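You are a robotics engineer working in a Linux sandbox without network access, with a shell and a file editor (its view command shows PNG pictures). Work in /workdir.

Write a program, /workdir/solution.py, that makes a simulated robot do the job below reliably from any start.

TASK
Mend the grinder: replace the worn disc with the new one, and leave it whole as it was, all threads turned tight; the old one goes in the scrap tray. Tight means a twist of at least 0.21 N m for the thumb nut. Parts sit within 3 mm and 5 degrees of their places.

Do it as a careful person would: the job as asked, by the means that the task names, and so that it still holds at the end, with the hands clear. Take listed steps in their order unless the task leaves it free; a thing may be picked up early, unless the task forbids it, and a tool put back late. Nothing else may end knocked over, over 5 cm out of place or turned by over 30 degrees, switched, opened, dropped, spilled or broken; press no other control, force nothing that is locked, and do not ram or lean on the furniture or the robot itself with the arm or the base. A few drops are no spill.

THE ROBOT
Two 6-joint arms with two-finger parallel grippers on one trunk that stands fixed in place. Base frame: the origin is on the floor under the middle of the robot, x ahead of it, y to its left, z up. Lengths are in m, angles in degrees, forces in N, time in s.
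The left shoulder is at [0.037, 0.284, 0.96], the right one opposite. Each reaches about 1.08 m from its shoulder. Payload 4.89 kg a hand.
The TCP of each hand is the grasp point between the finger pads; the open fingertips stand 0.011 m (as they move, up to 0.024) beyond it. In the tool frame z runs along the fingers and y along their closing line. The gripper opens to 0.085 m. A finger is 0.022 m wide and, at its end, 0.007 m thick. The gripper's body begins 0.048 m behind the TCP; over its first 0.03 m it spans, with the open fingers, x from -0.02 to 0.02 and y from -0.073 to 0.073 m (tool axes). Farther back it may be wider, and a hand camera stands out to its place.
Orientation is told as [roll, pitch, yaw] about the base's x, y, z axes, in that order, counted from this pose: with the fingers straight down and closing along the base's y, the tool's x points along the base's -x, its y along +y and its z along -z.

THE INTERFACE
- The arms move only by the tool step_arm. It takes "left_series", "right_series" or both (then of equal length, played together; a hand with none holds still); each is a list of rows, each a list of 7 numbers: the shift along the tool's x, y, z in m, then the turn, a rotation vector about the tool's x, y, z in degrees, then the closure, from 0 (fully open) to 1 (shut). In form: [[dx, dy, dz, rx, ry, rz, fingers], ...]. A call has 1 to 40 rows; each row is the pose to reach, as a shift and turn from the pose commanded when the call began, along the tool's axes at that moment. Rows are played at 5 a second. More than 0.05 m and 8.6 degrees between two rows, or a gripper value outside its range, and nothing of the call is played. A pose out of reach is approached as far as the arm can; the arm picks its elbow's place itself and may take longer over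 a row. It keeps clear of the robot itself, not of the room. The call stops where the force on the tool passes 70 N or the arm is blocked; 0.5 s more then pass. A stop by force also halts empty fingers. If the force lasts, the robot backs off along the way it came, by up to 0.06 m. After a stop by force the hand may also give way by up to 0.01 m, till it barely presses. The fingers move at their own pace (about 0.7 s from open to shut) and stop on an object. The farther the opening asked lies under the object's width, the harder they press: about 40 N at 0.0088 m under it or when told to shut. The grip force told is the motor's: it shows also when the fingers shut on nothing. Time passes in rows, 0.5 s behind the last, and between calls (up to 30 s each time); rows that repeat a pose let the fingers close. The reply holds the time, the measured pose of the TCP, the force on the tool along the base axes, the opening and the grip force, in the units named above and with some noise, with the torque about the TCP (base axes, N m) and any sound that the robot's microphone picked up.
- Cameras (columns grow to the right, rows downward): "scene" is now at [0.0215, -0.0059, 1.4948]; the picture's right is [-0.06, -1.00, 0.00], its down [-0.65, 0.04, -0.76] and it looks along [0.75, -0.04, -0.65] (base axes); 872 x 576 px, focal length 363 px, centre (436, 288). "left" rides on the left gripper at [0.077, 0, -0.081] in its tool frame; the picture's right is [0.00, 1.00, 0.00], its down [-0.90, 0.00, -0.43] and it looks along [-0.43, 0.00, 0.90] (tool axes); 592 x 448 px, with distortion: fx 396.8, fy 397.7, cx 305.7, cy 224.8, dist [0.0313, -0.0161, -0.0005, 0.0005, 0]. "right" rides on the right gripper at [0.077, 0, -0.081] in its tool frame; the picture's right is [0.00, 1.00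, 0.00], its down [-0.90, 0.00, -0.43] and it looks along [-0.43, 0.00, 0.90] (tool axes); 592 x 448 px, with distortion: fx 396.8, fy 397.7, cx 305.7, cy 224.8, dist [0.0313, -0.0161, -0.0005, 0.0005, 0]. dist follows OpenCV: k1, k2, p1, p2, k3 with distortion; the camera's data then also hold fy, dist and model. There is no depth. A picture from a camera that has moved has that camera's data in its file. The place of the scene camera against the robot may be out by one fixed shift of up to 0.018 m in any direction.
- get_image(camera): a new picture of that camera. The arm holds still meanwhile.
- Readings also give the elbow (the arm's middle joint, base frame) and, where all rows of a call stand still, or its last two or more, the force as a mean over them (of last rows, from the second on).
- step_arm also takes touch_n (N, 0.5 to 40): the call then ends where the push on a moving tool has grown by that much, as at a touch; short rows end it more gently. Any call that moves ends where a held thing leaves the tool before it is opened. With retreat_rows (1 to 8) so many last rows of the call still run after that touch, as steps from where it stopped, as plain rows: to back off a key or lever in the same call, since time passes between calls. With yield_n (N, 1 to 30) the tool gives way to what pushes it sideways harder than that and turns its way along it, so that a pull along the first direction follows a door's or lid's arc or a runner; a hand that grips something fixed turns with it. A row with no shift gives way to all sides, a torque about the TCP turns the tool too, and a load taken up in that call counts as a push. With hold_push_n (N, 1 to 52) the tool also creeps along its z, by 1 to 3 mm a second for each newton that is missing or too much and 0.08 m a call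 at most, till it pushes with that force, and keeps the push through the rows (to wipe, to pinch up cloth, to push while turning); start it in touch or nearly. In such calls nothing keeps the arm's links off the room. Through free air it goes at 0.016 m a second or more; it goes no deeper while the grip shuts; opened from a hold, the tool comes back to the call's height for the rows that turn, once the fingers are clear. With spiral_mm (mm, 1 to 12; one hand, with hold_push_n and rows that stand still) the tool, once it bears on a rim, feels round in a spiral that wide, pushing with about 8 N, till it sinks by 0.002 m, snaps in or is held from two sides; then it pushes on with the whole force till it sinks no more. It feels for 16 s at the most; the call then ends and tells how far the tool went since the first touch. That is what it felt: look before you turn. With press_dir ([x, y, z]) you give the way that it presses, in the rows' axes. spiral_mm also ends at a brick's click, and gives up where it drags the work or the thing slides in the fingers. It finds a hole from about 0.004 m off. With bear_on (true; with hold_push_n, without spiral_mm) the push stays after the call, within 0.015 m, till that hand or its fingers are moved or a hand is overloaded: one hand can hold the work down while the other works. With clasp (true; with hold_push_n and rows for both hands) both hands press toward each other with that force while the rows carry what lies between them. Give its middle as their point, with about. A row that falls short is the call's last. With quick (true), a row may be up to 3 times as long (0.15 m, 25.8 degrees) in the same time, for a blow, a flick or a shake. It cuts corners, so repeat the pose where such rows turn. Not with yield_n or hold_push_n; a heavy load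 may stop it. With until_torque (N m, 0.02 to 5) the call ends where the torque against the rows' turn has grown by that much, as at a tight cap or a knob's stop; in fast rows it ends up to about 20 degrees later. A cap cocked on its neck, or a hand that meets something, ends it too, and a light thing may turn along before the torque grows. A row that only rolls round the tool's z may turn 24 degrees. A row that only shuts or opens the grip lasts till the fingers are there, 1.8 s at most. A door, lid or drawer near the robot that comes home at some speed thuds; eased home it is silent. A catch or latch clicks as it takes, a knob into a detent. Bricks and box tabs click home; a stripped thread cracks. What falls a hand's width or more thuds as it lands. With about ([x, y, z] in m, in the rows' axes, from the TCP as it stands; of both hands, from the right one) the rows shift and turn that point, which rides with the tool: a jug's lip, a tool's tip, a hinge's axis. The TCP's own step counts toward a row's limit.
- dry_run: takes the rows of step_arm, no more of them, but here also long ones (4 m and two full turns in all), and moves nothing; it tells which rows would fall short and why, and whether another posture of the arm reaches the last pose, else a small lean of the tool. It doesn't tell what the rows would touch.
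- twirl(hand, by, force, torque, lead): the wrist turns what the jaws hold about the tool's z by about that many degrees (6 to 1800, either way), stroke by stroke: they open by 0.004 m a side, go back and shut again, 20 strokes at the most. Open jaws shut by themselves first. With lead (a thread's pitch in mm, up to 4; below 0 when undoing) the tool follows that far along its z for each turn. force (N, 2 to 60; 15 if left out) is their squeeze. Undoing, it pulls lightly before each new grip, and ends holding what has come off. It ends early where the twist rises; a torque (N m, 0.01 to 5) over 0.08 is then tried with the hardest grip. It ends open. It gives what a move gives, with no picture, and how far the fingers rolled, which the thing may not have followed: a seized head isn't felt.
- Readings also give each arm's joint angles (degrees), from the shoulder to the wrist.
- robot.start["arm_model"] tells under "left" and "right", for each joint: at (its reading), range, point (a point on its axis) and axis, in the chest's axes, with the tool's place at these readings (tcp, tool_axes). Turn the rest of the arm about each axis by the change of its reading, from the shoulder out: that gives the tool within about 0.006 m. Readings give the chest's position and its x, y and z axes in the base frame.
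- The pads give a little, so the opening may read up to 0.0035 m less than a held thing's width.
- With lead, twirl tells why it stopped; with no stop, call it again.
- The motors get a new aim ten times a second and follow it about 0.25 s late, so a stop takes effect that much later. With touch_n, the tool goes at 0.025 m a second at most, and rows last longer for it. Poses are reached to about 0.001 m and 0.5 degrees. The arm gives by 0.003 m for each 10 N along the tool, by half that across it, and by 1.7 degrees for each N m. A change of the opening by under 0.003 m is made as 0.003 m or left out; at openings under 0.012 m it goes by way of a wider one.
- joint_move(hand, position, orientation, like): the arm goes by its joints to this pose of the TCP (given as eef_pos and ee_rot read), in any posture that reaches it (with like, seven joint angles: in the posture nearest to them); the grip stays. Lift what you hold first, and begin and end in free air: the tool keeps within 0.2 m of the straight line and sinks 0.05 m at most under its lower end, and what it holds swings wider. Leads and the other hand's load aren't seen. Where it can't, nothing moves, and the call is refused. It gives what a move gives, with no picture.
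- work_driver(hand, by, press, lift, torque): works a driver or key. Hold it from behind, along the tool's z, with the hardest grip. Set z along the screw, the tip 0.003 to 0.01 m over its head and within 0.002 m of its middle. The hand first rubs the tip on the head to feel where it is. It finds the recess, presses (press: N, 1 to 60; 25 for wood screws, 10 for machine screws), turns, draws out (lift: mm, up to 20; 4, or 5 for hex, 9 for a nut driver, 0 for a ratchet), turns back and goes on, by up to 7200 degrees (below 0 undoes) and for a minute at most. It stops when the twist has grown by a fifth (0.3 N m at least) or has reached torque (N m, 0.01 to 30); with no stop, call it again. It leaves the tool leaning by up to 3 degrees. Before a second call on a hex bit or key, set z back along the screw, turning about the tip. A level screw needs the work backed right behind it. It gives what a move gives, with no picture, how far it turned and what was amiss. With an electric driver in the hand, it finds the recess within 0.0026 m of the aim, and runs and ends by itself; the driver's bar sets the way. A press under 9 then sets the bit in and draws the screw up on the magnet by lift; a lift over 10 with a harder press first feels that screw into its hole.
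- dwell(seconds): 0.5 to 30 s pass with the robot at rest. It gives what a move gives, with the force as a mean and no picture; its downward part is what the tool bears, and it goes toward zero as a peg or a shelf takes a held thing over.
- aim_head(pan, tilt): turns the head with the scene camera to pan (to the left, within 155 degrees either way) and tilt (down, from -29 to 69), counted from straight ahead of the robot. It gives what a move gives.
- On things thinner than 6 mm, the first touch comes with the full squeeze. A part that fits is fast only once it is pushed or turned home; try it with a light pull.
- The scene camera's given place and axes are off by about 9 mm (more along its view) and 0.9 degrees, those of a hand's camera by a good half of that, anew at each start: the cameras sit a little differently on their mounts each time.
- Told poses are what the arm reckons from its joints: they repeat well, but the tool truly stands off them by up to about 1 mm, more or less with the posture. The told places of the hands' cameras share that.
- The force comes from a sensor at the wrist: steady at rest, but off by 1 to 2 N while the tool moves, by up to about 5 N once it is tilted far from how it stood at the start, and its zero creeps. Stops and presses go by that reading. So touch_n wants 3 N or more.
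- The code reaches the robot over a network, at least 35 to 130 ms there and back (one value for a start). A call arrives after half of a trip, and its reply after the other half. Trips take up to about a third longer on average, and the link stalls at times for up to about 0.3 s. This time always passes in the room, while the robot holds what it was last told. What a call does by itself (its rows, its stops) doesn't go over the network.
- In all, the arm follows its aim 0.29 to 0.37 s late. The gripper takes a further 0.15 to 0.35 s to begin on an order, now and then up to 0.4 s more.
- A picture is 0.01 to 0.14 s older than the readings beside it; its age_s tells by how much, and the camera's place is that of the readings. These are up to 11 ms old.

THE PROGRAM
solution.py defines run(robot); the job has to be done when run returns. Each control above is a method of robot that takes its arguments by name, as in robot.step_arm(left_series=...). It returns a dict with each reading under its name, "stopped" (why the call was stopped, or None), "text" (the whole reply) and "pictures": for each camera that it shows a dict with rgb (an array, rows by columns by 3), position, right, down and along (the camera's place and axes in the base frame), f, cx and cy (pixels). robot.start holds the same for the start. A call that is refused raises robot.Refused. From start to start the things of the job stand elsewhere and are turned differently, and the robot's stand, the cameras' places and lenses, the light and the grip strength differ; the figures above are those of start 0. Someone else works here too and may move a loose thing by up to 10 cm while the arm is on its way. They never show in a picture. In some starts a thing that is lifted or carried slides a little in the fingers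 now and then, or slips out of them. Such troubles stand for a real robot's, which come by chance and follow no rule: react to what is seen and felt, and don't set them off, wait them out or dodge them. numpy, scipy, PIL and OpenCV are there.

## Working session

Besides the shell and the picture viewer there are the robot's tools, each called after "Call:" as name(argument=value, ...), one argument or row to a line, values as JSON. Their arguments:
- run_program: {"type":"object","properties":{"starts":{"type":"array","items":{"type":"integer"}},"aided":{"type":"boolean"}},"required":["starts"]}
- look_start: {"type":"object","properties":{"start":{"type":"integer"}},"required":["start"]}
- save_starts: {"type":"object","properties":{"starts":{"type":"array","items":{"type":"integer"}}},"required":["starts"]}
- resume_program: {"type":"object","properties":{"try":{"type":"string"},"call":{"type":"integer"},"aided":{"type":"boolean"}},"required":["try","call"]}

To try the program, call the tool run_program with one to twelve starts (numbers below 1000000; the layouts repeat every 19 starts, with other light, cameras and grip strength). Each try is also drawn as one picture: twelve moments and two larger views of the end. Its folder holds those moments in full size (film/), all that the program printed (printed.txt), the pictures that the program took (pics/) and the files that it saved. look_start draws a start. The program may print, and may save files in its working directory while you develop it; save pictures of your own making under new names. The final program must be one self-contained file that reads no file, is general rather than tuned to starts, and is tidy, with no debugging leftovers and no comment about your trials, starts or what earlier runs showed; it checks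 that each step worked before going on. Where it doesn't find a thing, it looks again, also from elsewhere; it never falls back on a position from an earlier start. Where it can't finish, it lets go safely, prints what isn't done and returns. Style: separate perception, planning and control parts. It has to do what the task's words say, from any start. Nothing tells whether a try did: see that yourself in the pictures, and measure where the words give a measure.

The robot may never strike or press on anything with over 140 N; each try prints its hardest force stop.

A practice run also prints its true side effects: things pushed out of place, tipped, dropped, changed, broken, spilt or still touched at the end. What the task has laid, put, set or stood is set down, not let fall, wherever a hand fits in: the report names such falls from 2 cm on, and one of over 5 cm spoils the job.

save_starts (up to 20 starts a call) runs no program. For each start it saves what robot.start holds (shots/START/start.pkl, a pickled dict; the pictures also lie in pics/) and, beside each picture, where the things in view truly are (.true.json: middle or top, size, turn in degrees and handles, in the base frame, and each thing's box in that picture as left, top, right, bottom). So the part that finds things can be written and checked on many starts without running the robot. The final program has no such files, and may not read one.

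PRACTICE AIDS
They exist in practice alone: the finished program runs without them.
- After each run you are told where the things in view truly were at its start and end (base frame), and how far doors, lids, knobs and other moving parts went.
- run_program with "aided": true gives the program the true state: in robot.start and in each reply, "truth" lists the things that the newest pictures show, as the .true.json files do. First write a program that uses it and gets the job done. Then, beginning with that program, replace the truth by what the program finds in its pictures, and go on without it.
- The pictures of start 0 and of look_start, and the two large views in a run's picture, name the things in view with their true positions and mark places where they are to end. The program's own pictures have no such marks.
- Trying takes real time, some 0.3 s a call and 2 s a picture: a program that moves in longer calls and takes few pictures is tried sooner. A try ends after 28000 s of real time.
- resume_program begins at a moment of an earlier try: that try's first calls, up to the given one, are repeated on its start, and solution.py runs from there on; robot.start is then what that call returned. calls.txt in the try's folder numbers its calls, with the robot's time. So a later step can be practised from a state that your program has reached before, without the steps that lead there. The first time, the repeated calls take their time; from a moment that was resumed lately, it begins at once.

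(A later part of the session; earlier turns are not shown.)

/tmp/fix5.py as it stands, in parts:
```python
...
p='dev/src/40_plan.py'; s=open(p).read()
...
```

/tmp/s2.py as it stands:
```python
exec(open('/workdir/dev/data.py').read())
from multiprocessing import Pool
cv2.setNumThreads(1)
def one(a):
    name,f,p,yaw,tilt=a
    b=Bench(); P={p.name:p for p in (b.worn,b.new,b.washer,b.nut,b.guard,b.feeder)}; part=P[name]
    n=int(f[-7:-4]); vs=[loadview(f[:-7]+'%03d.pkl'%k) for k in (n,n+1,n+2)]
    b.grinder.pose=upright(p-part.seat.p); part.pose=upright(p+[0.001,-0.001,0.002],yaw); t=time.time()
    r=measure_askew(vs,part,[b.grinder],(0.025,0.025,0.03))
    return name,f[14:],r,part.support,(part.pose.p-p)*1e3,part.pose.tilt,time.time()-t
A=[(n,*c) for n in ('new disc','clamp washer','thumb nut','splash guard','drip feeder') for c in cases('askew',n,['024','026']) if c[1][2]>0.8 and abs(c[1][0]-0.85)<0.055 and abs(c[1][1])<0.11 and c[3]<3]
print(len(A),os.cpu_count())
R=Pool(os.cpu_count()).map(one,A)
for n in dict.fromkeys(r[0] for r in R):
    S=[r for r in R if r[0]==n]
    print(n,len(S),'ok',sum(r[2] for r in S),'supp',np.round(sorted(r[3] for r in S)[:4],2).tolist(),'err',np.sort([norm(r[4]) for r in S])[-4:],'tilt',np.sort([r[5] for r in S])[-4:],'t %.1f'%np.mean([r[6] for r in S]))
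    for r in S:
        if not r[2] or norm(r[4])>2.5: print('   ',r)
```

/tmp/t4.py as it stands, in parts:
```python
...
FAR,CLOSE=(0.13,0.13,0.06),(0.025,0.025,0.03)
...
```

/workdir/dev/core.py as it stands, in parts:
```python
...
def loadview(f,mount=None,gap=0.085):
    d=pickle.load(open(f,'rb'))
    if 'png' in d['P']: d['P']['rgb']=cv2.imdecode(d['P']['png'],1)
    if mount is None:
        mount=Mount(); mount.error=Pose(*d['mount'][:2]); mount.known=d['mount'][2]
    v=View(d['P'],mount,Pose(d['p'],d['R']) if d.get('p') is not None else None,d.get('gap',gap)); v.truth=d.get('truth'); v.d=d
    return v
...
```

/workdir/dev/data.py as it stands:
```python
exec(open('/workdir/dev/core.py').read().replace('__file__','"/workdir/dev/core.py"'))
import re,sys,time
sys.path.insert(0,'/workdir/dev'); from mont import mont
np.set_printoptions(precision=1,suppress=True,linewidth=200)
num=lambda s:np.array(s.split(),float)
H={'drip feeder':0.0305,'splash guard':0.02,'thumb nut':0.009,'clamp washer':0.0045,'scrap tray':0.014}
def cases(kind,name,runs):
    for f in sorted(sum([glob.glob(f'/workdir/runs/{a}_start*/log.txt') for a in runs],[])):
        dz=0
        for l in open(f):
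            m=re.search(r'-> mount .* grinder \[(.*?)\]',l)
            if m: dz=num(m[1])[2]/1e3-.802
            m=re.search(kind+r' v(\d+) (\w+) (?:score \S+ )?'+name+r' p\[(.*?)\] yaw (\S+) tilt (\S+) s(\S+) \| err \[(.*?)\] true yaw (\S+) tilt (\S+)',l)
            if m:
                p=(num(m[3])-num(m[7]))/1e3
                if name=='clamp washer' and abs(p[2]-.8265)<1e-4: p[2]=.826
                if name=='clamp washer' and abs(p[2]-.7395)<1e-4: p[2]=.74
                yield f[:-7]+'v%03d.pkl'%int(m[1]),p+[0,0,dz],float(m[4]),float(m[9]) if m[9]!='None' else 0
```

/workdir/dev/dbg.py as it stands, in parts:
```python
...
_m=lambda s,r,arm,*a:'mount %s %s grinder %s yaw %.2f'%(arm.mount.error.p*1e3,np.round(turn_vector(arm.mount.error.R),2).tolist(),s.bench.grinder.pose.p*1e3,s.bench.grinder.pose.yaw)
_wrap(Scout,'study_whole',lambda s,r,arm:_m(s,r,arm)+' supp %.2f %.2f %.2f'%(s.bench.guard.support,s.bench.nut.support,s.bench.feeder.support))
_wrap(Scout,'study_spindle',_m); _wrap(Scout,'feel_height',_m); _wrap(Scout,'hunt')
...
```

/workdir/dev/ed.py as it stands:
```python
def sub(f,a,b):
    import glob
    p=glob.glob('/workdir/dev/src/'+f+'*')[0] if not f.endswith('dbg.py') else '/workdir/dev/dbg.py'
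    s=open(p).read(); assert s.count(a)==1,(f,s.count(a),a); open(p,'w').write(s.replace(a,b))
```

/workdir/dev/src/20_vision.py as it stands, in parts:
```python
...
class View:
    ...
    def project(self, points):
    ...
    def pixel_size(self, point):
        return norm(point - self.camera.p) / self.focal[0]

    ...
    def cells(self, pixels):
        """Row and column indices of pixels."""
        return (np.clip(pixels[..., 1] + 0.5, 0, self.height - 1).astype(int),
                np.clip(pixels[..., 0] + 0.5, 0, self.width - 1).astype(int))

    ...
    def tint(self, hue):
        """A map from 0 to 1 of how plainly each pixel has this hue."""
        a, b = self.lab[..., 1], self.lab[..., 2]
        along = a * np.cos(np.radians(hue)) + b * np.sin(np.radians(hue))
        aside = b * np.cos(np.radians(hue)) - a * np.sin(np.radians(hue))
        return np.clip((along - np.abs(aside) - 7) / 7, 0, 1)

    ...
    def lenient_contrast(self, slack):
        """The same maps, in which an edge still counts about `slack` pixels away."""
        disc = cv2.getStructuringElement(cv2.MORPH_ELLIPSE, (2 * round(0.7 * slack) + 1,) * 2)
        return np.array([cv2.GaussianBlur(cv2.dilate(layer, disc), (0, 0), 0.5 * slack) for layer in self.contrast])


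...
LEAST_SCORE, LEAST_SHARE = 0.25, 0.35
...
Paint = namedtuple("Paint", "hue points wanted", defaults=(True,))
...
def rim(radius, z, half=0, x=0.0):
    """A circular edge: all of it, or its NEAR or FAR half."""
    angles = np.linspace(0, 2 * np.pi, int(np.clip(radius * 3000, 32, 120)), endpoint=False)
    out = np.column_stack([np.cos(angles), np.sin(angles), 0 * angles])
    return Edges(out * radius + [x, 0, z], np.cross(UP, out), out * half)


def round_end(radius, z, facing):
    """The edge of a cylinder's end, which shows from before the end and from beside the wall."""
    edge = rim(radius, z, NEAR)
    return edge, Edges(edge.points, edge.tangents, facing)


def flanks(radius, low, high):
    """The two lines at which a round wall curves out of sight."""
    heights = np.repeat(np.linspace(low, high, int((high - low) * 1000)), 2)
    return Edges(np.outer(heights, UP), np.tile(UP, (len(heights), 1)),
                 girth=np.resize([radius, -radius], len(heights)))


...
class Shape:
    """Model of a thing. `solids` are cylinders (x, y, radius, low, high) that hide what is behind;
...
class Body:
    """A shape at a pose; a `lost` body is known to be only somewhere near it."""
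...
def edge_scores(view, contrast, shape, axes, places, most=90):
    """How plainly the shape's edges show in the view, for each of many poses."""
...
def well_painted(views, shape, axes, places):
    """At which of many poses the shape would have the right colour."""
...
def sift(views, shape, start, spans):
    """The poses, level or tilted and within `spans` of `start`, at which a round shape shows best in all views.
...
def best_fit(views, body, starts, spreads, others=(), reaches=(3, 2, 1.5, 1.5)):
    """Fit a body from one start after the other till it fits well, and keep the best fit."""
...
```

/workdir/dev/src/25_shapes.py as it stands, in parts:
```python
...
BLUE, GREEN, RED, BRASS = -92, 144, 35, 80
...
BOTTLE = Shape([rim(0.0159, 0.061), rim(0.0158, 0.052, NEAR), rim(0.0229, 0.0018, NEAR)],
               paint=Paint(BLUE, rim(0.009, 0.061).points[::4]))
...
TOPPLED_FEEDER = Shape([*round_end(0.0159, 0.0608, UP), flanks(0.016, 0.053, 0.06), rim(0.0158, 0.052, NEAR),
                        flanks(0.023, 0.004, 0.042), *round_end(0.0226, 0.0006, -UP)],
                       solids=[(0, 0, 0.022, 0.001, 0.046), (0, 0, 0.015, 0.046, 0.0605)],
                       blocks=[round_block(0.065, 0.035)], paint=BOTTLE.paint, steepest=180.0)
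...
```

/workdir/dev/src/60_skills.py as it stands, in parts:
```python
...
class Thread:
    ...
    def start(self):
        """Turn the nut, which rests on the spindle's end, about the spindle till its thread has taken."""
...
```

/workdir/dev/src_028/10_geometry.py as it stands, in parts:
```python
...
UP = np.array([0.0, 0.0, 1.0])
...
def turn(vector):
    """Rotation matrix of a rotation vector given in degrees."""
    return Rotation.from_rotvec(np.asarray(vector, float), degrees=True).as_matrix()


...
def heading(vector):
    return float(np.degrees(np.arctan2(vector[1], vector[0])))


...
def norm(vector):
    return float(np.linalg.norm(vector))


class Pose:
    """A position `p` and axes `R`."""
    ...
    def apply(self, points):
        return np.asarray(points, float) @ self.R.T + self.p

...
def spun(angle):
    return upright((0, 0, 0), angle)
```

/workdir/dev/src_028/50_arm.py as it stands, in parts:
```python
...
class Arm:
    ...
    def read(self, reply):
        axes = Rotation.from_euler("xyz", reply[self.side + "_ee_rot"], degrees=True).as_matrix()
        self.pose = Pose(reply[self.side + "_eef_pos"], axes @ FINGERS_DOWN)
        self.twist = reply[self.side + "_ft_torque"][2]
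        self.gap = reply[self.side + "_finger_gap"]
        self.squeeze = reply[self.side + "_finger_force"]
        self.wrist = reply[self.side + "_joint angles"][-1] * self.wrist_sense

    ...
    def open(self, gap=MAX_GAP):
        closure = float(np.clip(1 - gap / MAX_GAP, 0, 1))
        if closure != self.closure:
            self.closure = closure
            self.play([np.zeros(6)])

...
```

```bash
cd /workdir && cat > /tmp/fix6.py <<'EOF'
import sys
sys.path.insert(0,'dev')
from ed import sub
sub('25','''TOPPLED_NUT = Shape([*round_end(0.0147, 0.0177, UP), flanks(0.015, 0.002, 0.016), *round_end(0.0147, 0.0003, -UP)],''',
'''TOPPLED_NUT = Shape([*round_end(0.014, 0.018, UP), flanks(0.015, 0.002, 0.016), *round_end(0.014, 0, -UP)],''')
sub('25','paint=Paint(BRASS, rim(0.009, 0.009).points[::8]), steepest','paint=spot(BRASS, 0.009), steepest')
sub('25','*round_end(0.0159, 0.0608, UP), flanks(0.016, 0.053, 0.06)','*round_end(0.0156, 0.0608, UP), flanks(0.0158, 0.053, 0.06)')
sub('25','flanks(0.023, 0.004, 0.042), *round_end(0.0226, 0.0006, -UP)','flanks(0.0233, 0.004, 0.042), *round_end(0.0229, 0.0018, -UP)')
sub('25','paint=BOTTLE.paint, steepest','paint=spot(BLUE, 0.057), steepest')
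sub('25','''def disc_shape''','''def spot(hue, z):
    return Paint(hue, np.array([UP * z]))


def disc_shape''')
sub('20','''    return total > max(LEAST_SHARE, total.max() - 0.35)''','''    return total > (LEAST_SHARE if len(points) == 1 else max(LEAST_SHARE, total.max() - 0.35))''')
sub('20','''    middle = UP * shape.points[:, 2].mean()
    per_metre = np.degrees(1 / np.linalg.norm(shape.points - middle, axis=1).mean())
    ranges, units = np.r_[spans, shape.steepest, shape.steepest], np.array([1, 1, 1, per_metre, per_metre])
    trials = chance.uniform(-ranges, ranges, (int(np.prod(1 + ranges / units / 0.0045)) + 5000, 5))
    for slack, survivors in ((0.004, 1000), (0.0025, 300), (0.0015, 100), (0.001, 40)):
        axes = turn(np.pad(trials[:, 3:], ((0, 0), (0, 1)))) @ spun(start.yaw).R
        places = start.apply(middle) + trials[:, :3] - axes @ middle
''','''    spotted = shape.paint is not None and len(shape.paint.points) == 1
    pivot = shape.paint.points[0] if spotted else UP * shape.points[:, 2].mean()
    per_metre = np.degrees(1 / np.linalg.norm(shape.points - pivot, axis=1).mean())
    units, spans = np.array([1, 1, 1, per_metre, per_metre]), np.array(spans)
    pivots = start.apply(pivot) + chance.uniform(-spans, spans, (int(np.prod(1 + spans / 0.0045)), 3))
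    if spotted:
        pivots = pivots[well_painted(views, shape, np.eye(3), pivots - pivot)]
    if not len(pivots):
        return []
    count = min(int(len(pivots) * (1 + shape.steepest / per_metre / 0.0045) ** 2) + 5000, 800000)
    trials = np.hstack([chance.choice(pivots, count) + chance.normal(0, 0.003, (count, 3)),
                        chance.uniform(-shape.steepest, shape.steepest, (count, 2))])
    for slack, survivors in ((0.004, 1000), (0.0025, 300), (0.0015, 100), (0.001, 40)):
        axes = turn(np.pad(trials[:, 3:], ((0, 0), (0, 1)))) @ spun(start.yaw).R
        places = trials[:, :3] - axes @ pivot
''')
sub('30','''    if starts:
        best_fit(views, body, starts,''','''    if views and shape.steepest >= start.tilt > 50:
        starts.insert(0, start)
    if starts:
        best_fit(views, body, starts,''')
EOF
python3 /tmp/fix6.py && cat > /tmp/t8.py <<'EOF'
exec(open('/tmp/t4.py').read().split("with Pool")[0])
import resource
C+=[(('030_start2',(21,22,23)),'f',[0.773,0.287,0.79],FAR),(('030_start3',(22,23,24)),'f',[0.774,0.419,0.79],FAR),(('030_start3',(25,26,27)),'f',[0.78,0.52,0.72],CLOSE),(('030_start6',(25,26,27)),'f',[0.7,-0.35,0.79],FAR),(('030_start6',(76,77,78)),'nut',[0.76,-0.39,0.74],CLOSE)]
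with Pool(2) as P:
    for s in P.map(one,C): print(s[:150])
print(resource.getrusage(resource.RUSAGE_CHILDREN).ru_maxrss/1e3,'MB')
EOF
python3 /tmp/t8.py; python3 /tmp/s2.py; python3 /tmp/s1.py 2>&1 | tail -32 | cut -c1-150
```

```text
('029_start217', (222, 240, 259)) nut True s0.91 (standing 0.45) mid [850.6 258.2 754.8] axis [-0.07, -0.99, -0.08] 15.0s[(0.0, 0.04, 0.7), (0.0, 0.4,
('029_start217', (232, 235, 238)) nut True s0.92 (standing 0.00) mid [850.1 258.3 757. ] axis [0.07, 0.99, 0.07] 5.6s[(1.0, 0.04, 0.69), (1.0, 0.4, 0.
('029_start217', (250, 253, 257)) nut True s0.83 (standing 0.33) mid [850.  258.3 757.2] axis [0.08, 0.99, 0.08] 5.7s[(1.0, 0.04, 0.77), (1.0, 0.39, 0
('027_start13', (64, 65, 66)) nut True s0.72 (standing 0.72) mid [686.3 280.6 749.5] axis [0.0, -0.03, -1.0] 3.1s[(0.0, 0.9, 0.66), (0.0, 0.91, 0.73),
('027_start5', (153, 154, 155)) f False s0.52 (standing 0.00) mid [ 830. -450.  820.] axis [0.0, 0.0, 1.0] 6.6s
('027_start10', (21, 22, 23)) f True s0.57 (standing 0.00) mid [ 913.9 -133.1  764.7] axis [0.21, 0.93, 0.29] 22.6s
('026_start9', (21, 22, 28)) f False s0.51 (standing 0.43) mid [ 800. -300.  820.] axis [0.0, 0.0, 1.0] 7.2s
('026_start11', (21, 22, 26)) f True s0.83 (standing 0.51) mid [ 791.2 -192.6  763.8] axis [-0.3, 0.95, 0.07] 9.9s
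('027_start5', (153, 154, 155)) nut False s0.00 (standing 0.00) mid [ 830. -450.  799.] axis [0.0, 0.0, 1.0] 13.7s
('027_start10', (21, 22, 23)) nut False s0.00 (standing 0.00) mid [ 850. -150.  799.] axis [0.0, 0.0, 1.0] 20.4s
('029_start217', (222, 240, 259)) f False s0.00 (standing 0.00) mid [820. 150. 820.] axis [0.0, 0.0, 1.0] 3.7s
('030_start2', (21, 22, 23)) f False s0.35 (standing 0.32) mid [773. 287. 820.] axis [0.0, 0.0, 1.0] 11.2s
('030_start3', (22, 23, 24)) f False s0.52 (standing 0.00) mid [774. 419. 820.] axis [0.0, 0.0, 1.0] 6.4s
('030_start3', (25, 26, 27)) f True s0.86 (standing 0.39) mid [776.8 516.7 762.2] axis [-0.46, 0.89, -0.01] 4.6s
('030_start6', (25, 26, 27)) f False s0.53 (standing 0.00) mid [ 700. -350.  820.] axis [0.0, 0.0, 1.0] 6.9s
('030_start6', (76, 77, 78)) nut True s0.90 (standing 0.44) mid [ 759.9 -394.2  753.7] axis [-0.16, -0.98, 0.06] 4.8s[(1.0, 0.13, 0.75), (1.0, 0.45, 0
316.544 MB
87 2
new disc 16 ok 16 supp [0.91, 0.91, 0.91, 0.92] err [0.7 0.8 0.8 1.2] tilt [0.2 0.2 0.2 0.4] t 1.9
clamp washer 16 ok 16 supp [0.73, 0.73, 0.74, 0.75] err [1.2 1.4 1.4 1.4] tilt [1.  1.1 1.2 1.3] t 1.9
thumb nut 20 ok 20 supp [0.74, 0.75, 0.76, 0.76] err [1.1 1.2 1.3 1.4] tilt [0.8 4.3 4.3 5.1] t 1.8
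splash guard 20 ok 19 supp [0.0, 0.92, 0.92, 0.92] err [1.1 1.2 1.7 2.4] tilt [0.8 0.9 0.9 0.9] t 2.1
    ('splash guard', '026_start6/v072.pkl', False, 0.0, array([ 1., -1.,  2.]), 0.0, 0.2103116512298584)
drip feeder 15 ok 15 supp [0.87, 0.89, 0.91, 0.93] err [0.8 0.8 1.  1.2] tilt [2.2 2.2 2.2 2.3] t 2.0
026_start0 (80, 81, 82) worn disc True s0.96 tilt 21.1 (array([-0.1, -0.3, -0.2]), 21) 18.3s
026_start0 (83, 84, 85) worn disc True s0.95 tilt 21.4 (array([-0.2, -0.3,  0.4]), 21) 14.8s
026_start0 (80, 81, 82) worn disc True s0.96 tilt 21.1 (array([-0.1, -0.3, -0.2]), 21) 1.9s
026_start12 (80, 81, 82) worn disc True s0.93 tilt 15.8 (array([-0.2,  0.1, -0.3]), 16) 19.0s
026_start12 (83, 84, 85) worn disc True s0.94 tilt 16.2 (array([-0.4,  0.1,  0.7]), 16) 14.4s
026_start1 (27, 28, 29) splash guard True s0.87 tilt 20.3 (array([ 0.1, -0.6, -0.3]), 20) 5.6s
026_start1 (48, 49, 50) splash guard True s0.88 tilt 20.4 (array([ 0.1, -0.5,  0.3]), 20) 2.2s
026_start6 (39, 40, 41) splash guard True s0.93 tilt 0.8 (array([-0.6,  0.1,  0.2]), 1) 5.0s
026_start6 (39, 40, 41) splash guard True s0.93 tilt 0.8 (array([-0.5,  0.1,  0.2]), 1) 2.1s
024_start5 (132, 133, 134) splash guard True s0.96 tilt 12.0 (array([ 1.6, -0.5,  1.3]), 12) 2.2s
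026_start0 (101, 102, 103) worn disc False s0.25 tilt 0.0 (array([-32., 351.,   2.]), 21) 2.0s
026_start15 (84, 85, 86) worn disc False s0.55 tilt 0.0 (array([-5., 45., 45.]), 164) 18.6s
026_start16 (209, 210, 211) splash guard False s0.30 tilt 0.0 [] 5.4s
```

```bash
cd /workdir && cat > /tmp/t9.py <<'EOF'
exec(open('/workdir/dev/data.py').read())
T=[('027_start5',(153,154,155),[868.3,-459.1,764],[0.19,0.98,0.02]),('026_start9',(21,22,28),[806.1,-232,767.9],[0.34,0.94,0.03]),('030_start3',(22,23,24),[776.8,516.7,762.2],[-0.46,0.89,0]),('030_start6',(25,26,27),[640,-316,763],[-1,-0.03,0]),('030_start2',(21,22,23),None,None)]
S=TOPPLED_FEEDER
for r,ns,mid,ax in T:
    V=[loadview(f'runs/{r}/v{n:03d}.pkl') for n in ns]
    if mid is None: mid=[700,283,763]; ax=[np.cos(np.radians(-161)),np.sin(np.radians(-161)),0]
    ax=np.array(ax)/norm(ax); P=Pose(np.array(mid)/1e3-0.03*ax,spun(heading(ax)).R@turn([0,90,0]))
    b=Body(S,P); best_fit(V,b,[P],[0.01]*3+[5,5,0],[],(12,8,5,3,2,1.5)); P=b.pose
    c=P.apply([0,0,0.057]); print(r,'supp %.2f'%b.support,'tint',[round(float(v.tint(BLUE)[v.cells(v.project(c))]),2) for v in V],'lab',[v.lab[v.cells(v.project(c))].round().tolist() for v in V])
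    st=sift(V,S,Pose(c-UP*0.057+[0.02,0.01,0.01]),(0.06,0.06,0.04))
    for Q in [P]+st[:2]:
        print('   ',[round(float(sum(edge_scores(v,v.lenient_contrast(sl/v.pixel_size(P.p)),S,Q.R,Q.p[None],most=round(0.15/sl)) for v in V)[0]/3),2) for sl in (0.004,0.0025,0.0015,0.001)],(Q.apply([0,0,0.057])-c)*1e3,'%.0f'%np.degrees(np.arccos(min(1,Q.R[:,2]@P.R[:,2]))))
EOF
python3 /tmp/t9.py
```

```text
027_start5 supp 0.71 tint [1.0, 0.0, 1.0] lab [[43.0, 1.0, -17.0], [83.0, 2.0, 3.0], [46.0, 1.0, -31.0]]
    [0.74, 0.71, 0.68, 0.68] [0. 0. 0.] 0
    [0.76, 0.7, 0.67, 0.67] [-0.3  0.3  2.5] 3
    [0.76, 0.7, 0.66, 0.67] [0.5 0.6 1.9] 3
026_start9 supp 0.75 tint [0.0, 0.0, 0.0] lab [[94.0, 2.0, 10.0], [95.0, 2.0, 8.0], [91.0, 2.0, 8.0]]
    [0.77, 0.77, 0.74, 0.74] [0. 0. 0.] 0
    [0.77, 0.68, 0.65, 0.66] [-0.3  2.3  2.2] 6
    [0.75, 0.7, 0.63, 0.64] [1.7 0.4 4.6] 4
030_start3 supp 0.85 tint [1.0, 1.0, 0.0] lab [[37.0, 1.0, -28.0], [35.0, 0.0, -24.0], [64.0, 4.0, 2.0]]
    [0.74, 0.72, 0.68, 0.68] [0. 0. 0.] 0
    [0.75, 0.72, 0.69, 0.69] [-0.4 -0.9  3. ] 3
    [0.74, 0.72, 0.68, 0.69] [-1.1 -0.8  2.2] 5
030_start6 supp 0.94 tint [1.0, 1.0, 1.0] lab [[25.0, -0.0, -18.0], [24.0, -0.0, -18.0], [27.0, 0.0, -19.0]]
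    [0.73, 0.74, 0.72, 0.73] [0. 0. 0.] 0
    [0.75, 0.75, 0.71, 0.73] [ 0.   0.3 -0.2] 1
    [0.75, 0.75, 0.71, 0.73] [-0.7  0.1  1.4] 1
030_start2 supp 0.13 tint [0.0, 0.0, 0.0] lab [[41.0, 0.0, 3.0], [44.0, 0.0, 3.0], [35.0, 0.0, 1.0]]
    [0.33, 0.22, 0.21, 0.2] [0. 0. 0.] 0
    [0.64, 0.67, 0.61, 0.62] [15.  12.9 -0.2] 2
    [0.64, 0.67, 0.6, 0.61] [14.8 11.9  0.6] 4
```

```bash
cd /workdir && cat >> /tmp/t9.py <<'EOF'
    st=sift(V,S,Pose(c-UP*0.057+[0.02,0.01,0.03]),(0.13,0.13,0.06))
    out=[]
    for Q in st[:3]:
        b=Body(S,Q); best_fit(V,b,[Q],[0.005]*3+[5,5,0],[],(5,3,2,1.5)); out.append('%s %.0f -> s%.2f'%((Q.apply([0,0,0.057])-c)*1e3,np.degrees(np.arccos(min(1,Q.R[:,2]@P.R[:,2]))),b.support))
    print('  FAR',out)
EOF
python3 /tmp/t9.py | grep "FAR\|supp" | cut -c1-200; grep -n "insert" -B3 -A5 dev/src/30_measure.py
```

```text
027_start5 supp 0.71 tint [1.0, 0.0, 1.0] lab [[43.0, 1.0, -17.0], [83.0, 2.0, 3.0], [46.0, 1.0, -31.0]]
  FAR ['[-0.5  0.1 -0.1] 1 -> s0.72', '[ 1.2  0.3 -1.3] 5 -> s0.81', '[-0.1  0.1 -0.9] 9 -> s0.83']
026_start9 supp 0.75 tint [0.0, 0.0, 0.0] lab [[94.0, 2.0, 10.0], [95.0, 2.0, 8.0], [91.0, 2.0, 8.0]]
  FAR ['[1.3 3.5 1.1] 6 -> s0.73', '[-0.7  2.1  3.3] 3 -> s0.74', '[ 1.3  4.7 -0.2] 7 -> s0.74']
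030_start3 supp 0.85 tint [1.0, 1.0, 0.0] lab [[37.0, 1.0, -28.0], [35.0, 0.0, -24.0], [64.0, 4.0, 2.0]]
  FAR ['[-0.8 -1.4  2.9] 2 -> s0.85', '[ 0.3 -0.6 -0.5] 1 -> s0.84', '[-1.  -1.2  0.8] 2 -> s0.85']
030_start6 supp 0.94 tint [1.0, 1.0, 1.0] lab [[25.0, -0.0, -18.0], [24.0, -0.0, -18.0], [27.0, 0.0, -19.0]]
  FAR ['[-0.6  0.2  1.5] 2 -> s0.94', '[-0.7  0.4  2.3] 2 -> s0.94', '[-0.6 -0.3  2.5] 2 -> s0.93']
030_start2 supp 0.13 tint [0.0, 0.0, 0.0] lab [[41.0, 0.0, 3.0], [44.0, 0.0, 3.0], [35.0, 0.0, 1.0]]
  FAR ['[14.8 12.2  0.6] 3 -> s0.75', '[14.6 12.2  1.3] 3 -> s0.74', '[14.8 13.   0.4] 3 -> s0.76']
88-        ends = [Body(shape.pieces[1], start) for start, _ in zip(starts, views)]
89-        starts = [end.pose for end, view in zip(ends, views) if search(view, end, 0.002)]
90-    if views and shape.steepest >= start.tilt > 50:
91:        starts.insert(0, start)
92-    if starts:
93-        best_fit(views, body, starts, [0.005] * 3 + [5, 5, 5 * bool(shape.period)], others, (5, 3, 2, 1.5))
94-        body.support *= body.pose.tilt <= shape.steepest
95-        body.pose = right_way_round(views, body)
96-    return body
```

```bash
cd /workdir && ls dev dev/src && wc -l dev/src/* && cat dev/mk.sh && cat /tmp/t8.py && cat /tmp/t9.py
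```

```text
dev:
MM.pkl
banked_025.py
banked_028.py
cand_028.py
core.py
data.py
dbg.py
dims.py
drops.py
e1.py
e10.py
e11.py
e12.py
e2.py
e3.py
e4.py
e5.py
e6.py
e7.py
e8.py
e9.py
ed.py
geo.py
h.py
held.py
inject.py
lg.sh
lib0.py
mis.sh
mk.sh
mont.py
rz.py
seat.py
src
src_025
src_028
src_old
topple.py
x1.py

dev/src:
00_head.py
10_geometry.py
15_robot.py
20_vision.py
25_shapes.py
30_measure.py
40_plan.py
50_arm.py
60_skills.py
   11 dev/src/00_head.py
   80 dev/src/10_geometry.py
   17 dev/src/15_robot.py
  465 dev/src/20_vision.py
   64 dev/src/25_shapes.py
  138 dev/src/30_measure.py
  295 dev/src/40_plan.py
  116 dev/src/50_arm.py
  629 dev/src/60_skills.py
 1815 total
#!/bin/bash
cd /workdir; cat dev/src/*.py "$@" > solution.py; python3 -m py_compile solution.py
exec(open('/tmp/t4.py').read().split("with Pool")[0])
import resource
C+=[(('030_start2',(21,22,23)),'f',[0.773,0.287,0.79],FAR),(('030_start3',(22,23,24)),'f',[0.774,0.419,0.79],FAR),(('030_start3',(25,26,27)),'f',[0.78,0.52,0.72],CLOSE),(('030_start6',(25,26,27)),'f',[0.7,-0.35,0.79],FAR),(('030_start6',(76,77,78)),'nut',[0.76,-0.39,0.74],CLOSE)]
with Pool(2) as P:
    for s in P.map(one,C): print(s[:150])
print(resource.getrusage(resource.RUSAGE_CHILDREN).ru_maxrss/1e3,'MB')
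exec(open('/workdir/dev/data.py').read())
T=[('027_start5',(153,154,155),[868.3,-459.1,764],[0.19,0.98,0.02]),('026_start9',(21,22,28),[806.1,-232,767.9],[0.34,0.94,0.03]),('030_start3',(22,23,24),[776.8,516.7,762.2],[-0.46,0.89,0]),('030_start6',(25,26,27),[640,-316,763],[-1,-0.03,0]),('030_start2',(21,22,23),None,None)]
S=TOPPLED_FEEDER
for r,ns,mid,ax in T:
    V=[loadview(f'runs/{r}/v{n:03d}.pkl') for n in ns]
    if mid is None: mid=[700,283,763]; ax=[np.cos(np.radians(-161)),np.sin(np.radians(-161)),0]
    ax=np.array(ax)/norm(ax); P=Pose(np.array(mid)/1e3-0.03*ax,spun(heading(ax)).R@turn([0,90,0]))
    b=Body(S,P); best_fit(V,b,[P],[0.01]*3+[5,5,0],[],(12,8,5,3,2,1.5)); P=b.pose
    c=P.apply([0,0,0.057]); print(r,'supp %.2f'%b.support,'tint',[round(float(v.tint(BLUE)[v.cells(v.project(c))]),2) for v in V],'lab',[v.lab[v.cells(v.project(c))].round().tolist() for v in V])
    st=sift(V,S,Pose(c-UP*0.057+[0.02,0.01,0.01]),(0.06,0.06,0.04))
    for Q in [P]+st[:2]:
        print('   ',[round(float(sum(edge_scores(v,v.lenient_contrast(sl/v.pixel_size(P.p)),S,Q.R,Q.p[None],most=round(0.15/sl)) for v in V)[0]/3),2) for sl in (0.004,0.0025,0.0015,0.001)],(Q.apply([0,0,0.057])-c)*1e3,'%.0f'%np.degrees(np.arccos(min(1,Q.R[:,2]@P.R[:,2]))))
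    st=sift(V,S,Pose(c-UP*0.057+[0.02,0.01,0.03]),(0.13,0.13,0.06))
    out=[]
    for Q in st[:3]:
        b=Body(S,Q); best_fit(V,b,[Q],[0.005]*3+[5,5,0],[],(5,3,2,1.5)); out.append('%s %.0f -> s%.2f'%((Q.apply([0,0,0.057])-c)*1e3,np.degrees(np.arccos(min(1,Q.R[:,2]@P.R[:,2]))),b.support))
    print('  FAR',out)
```

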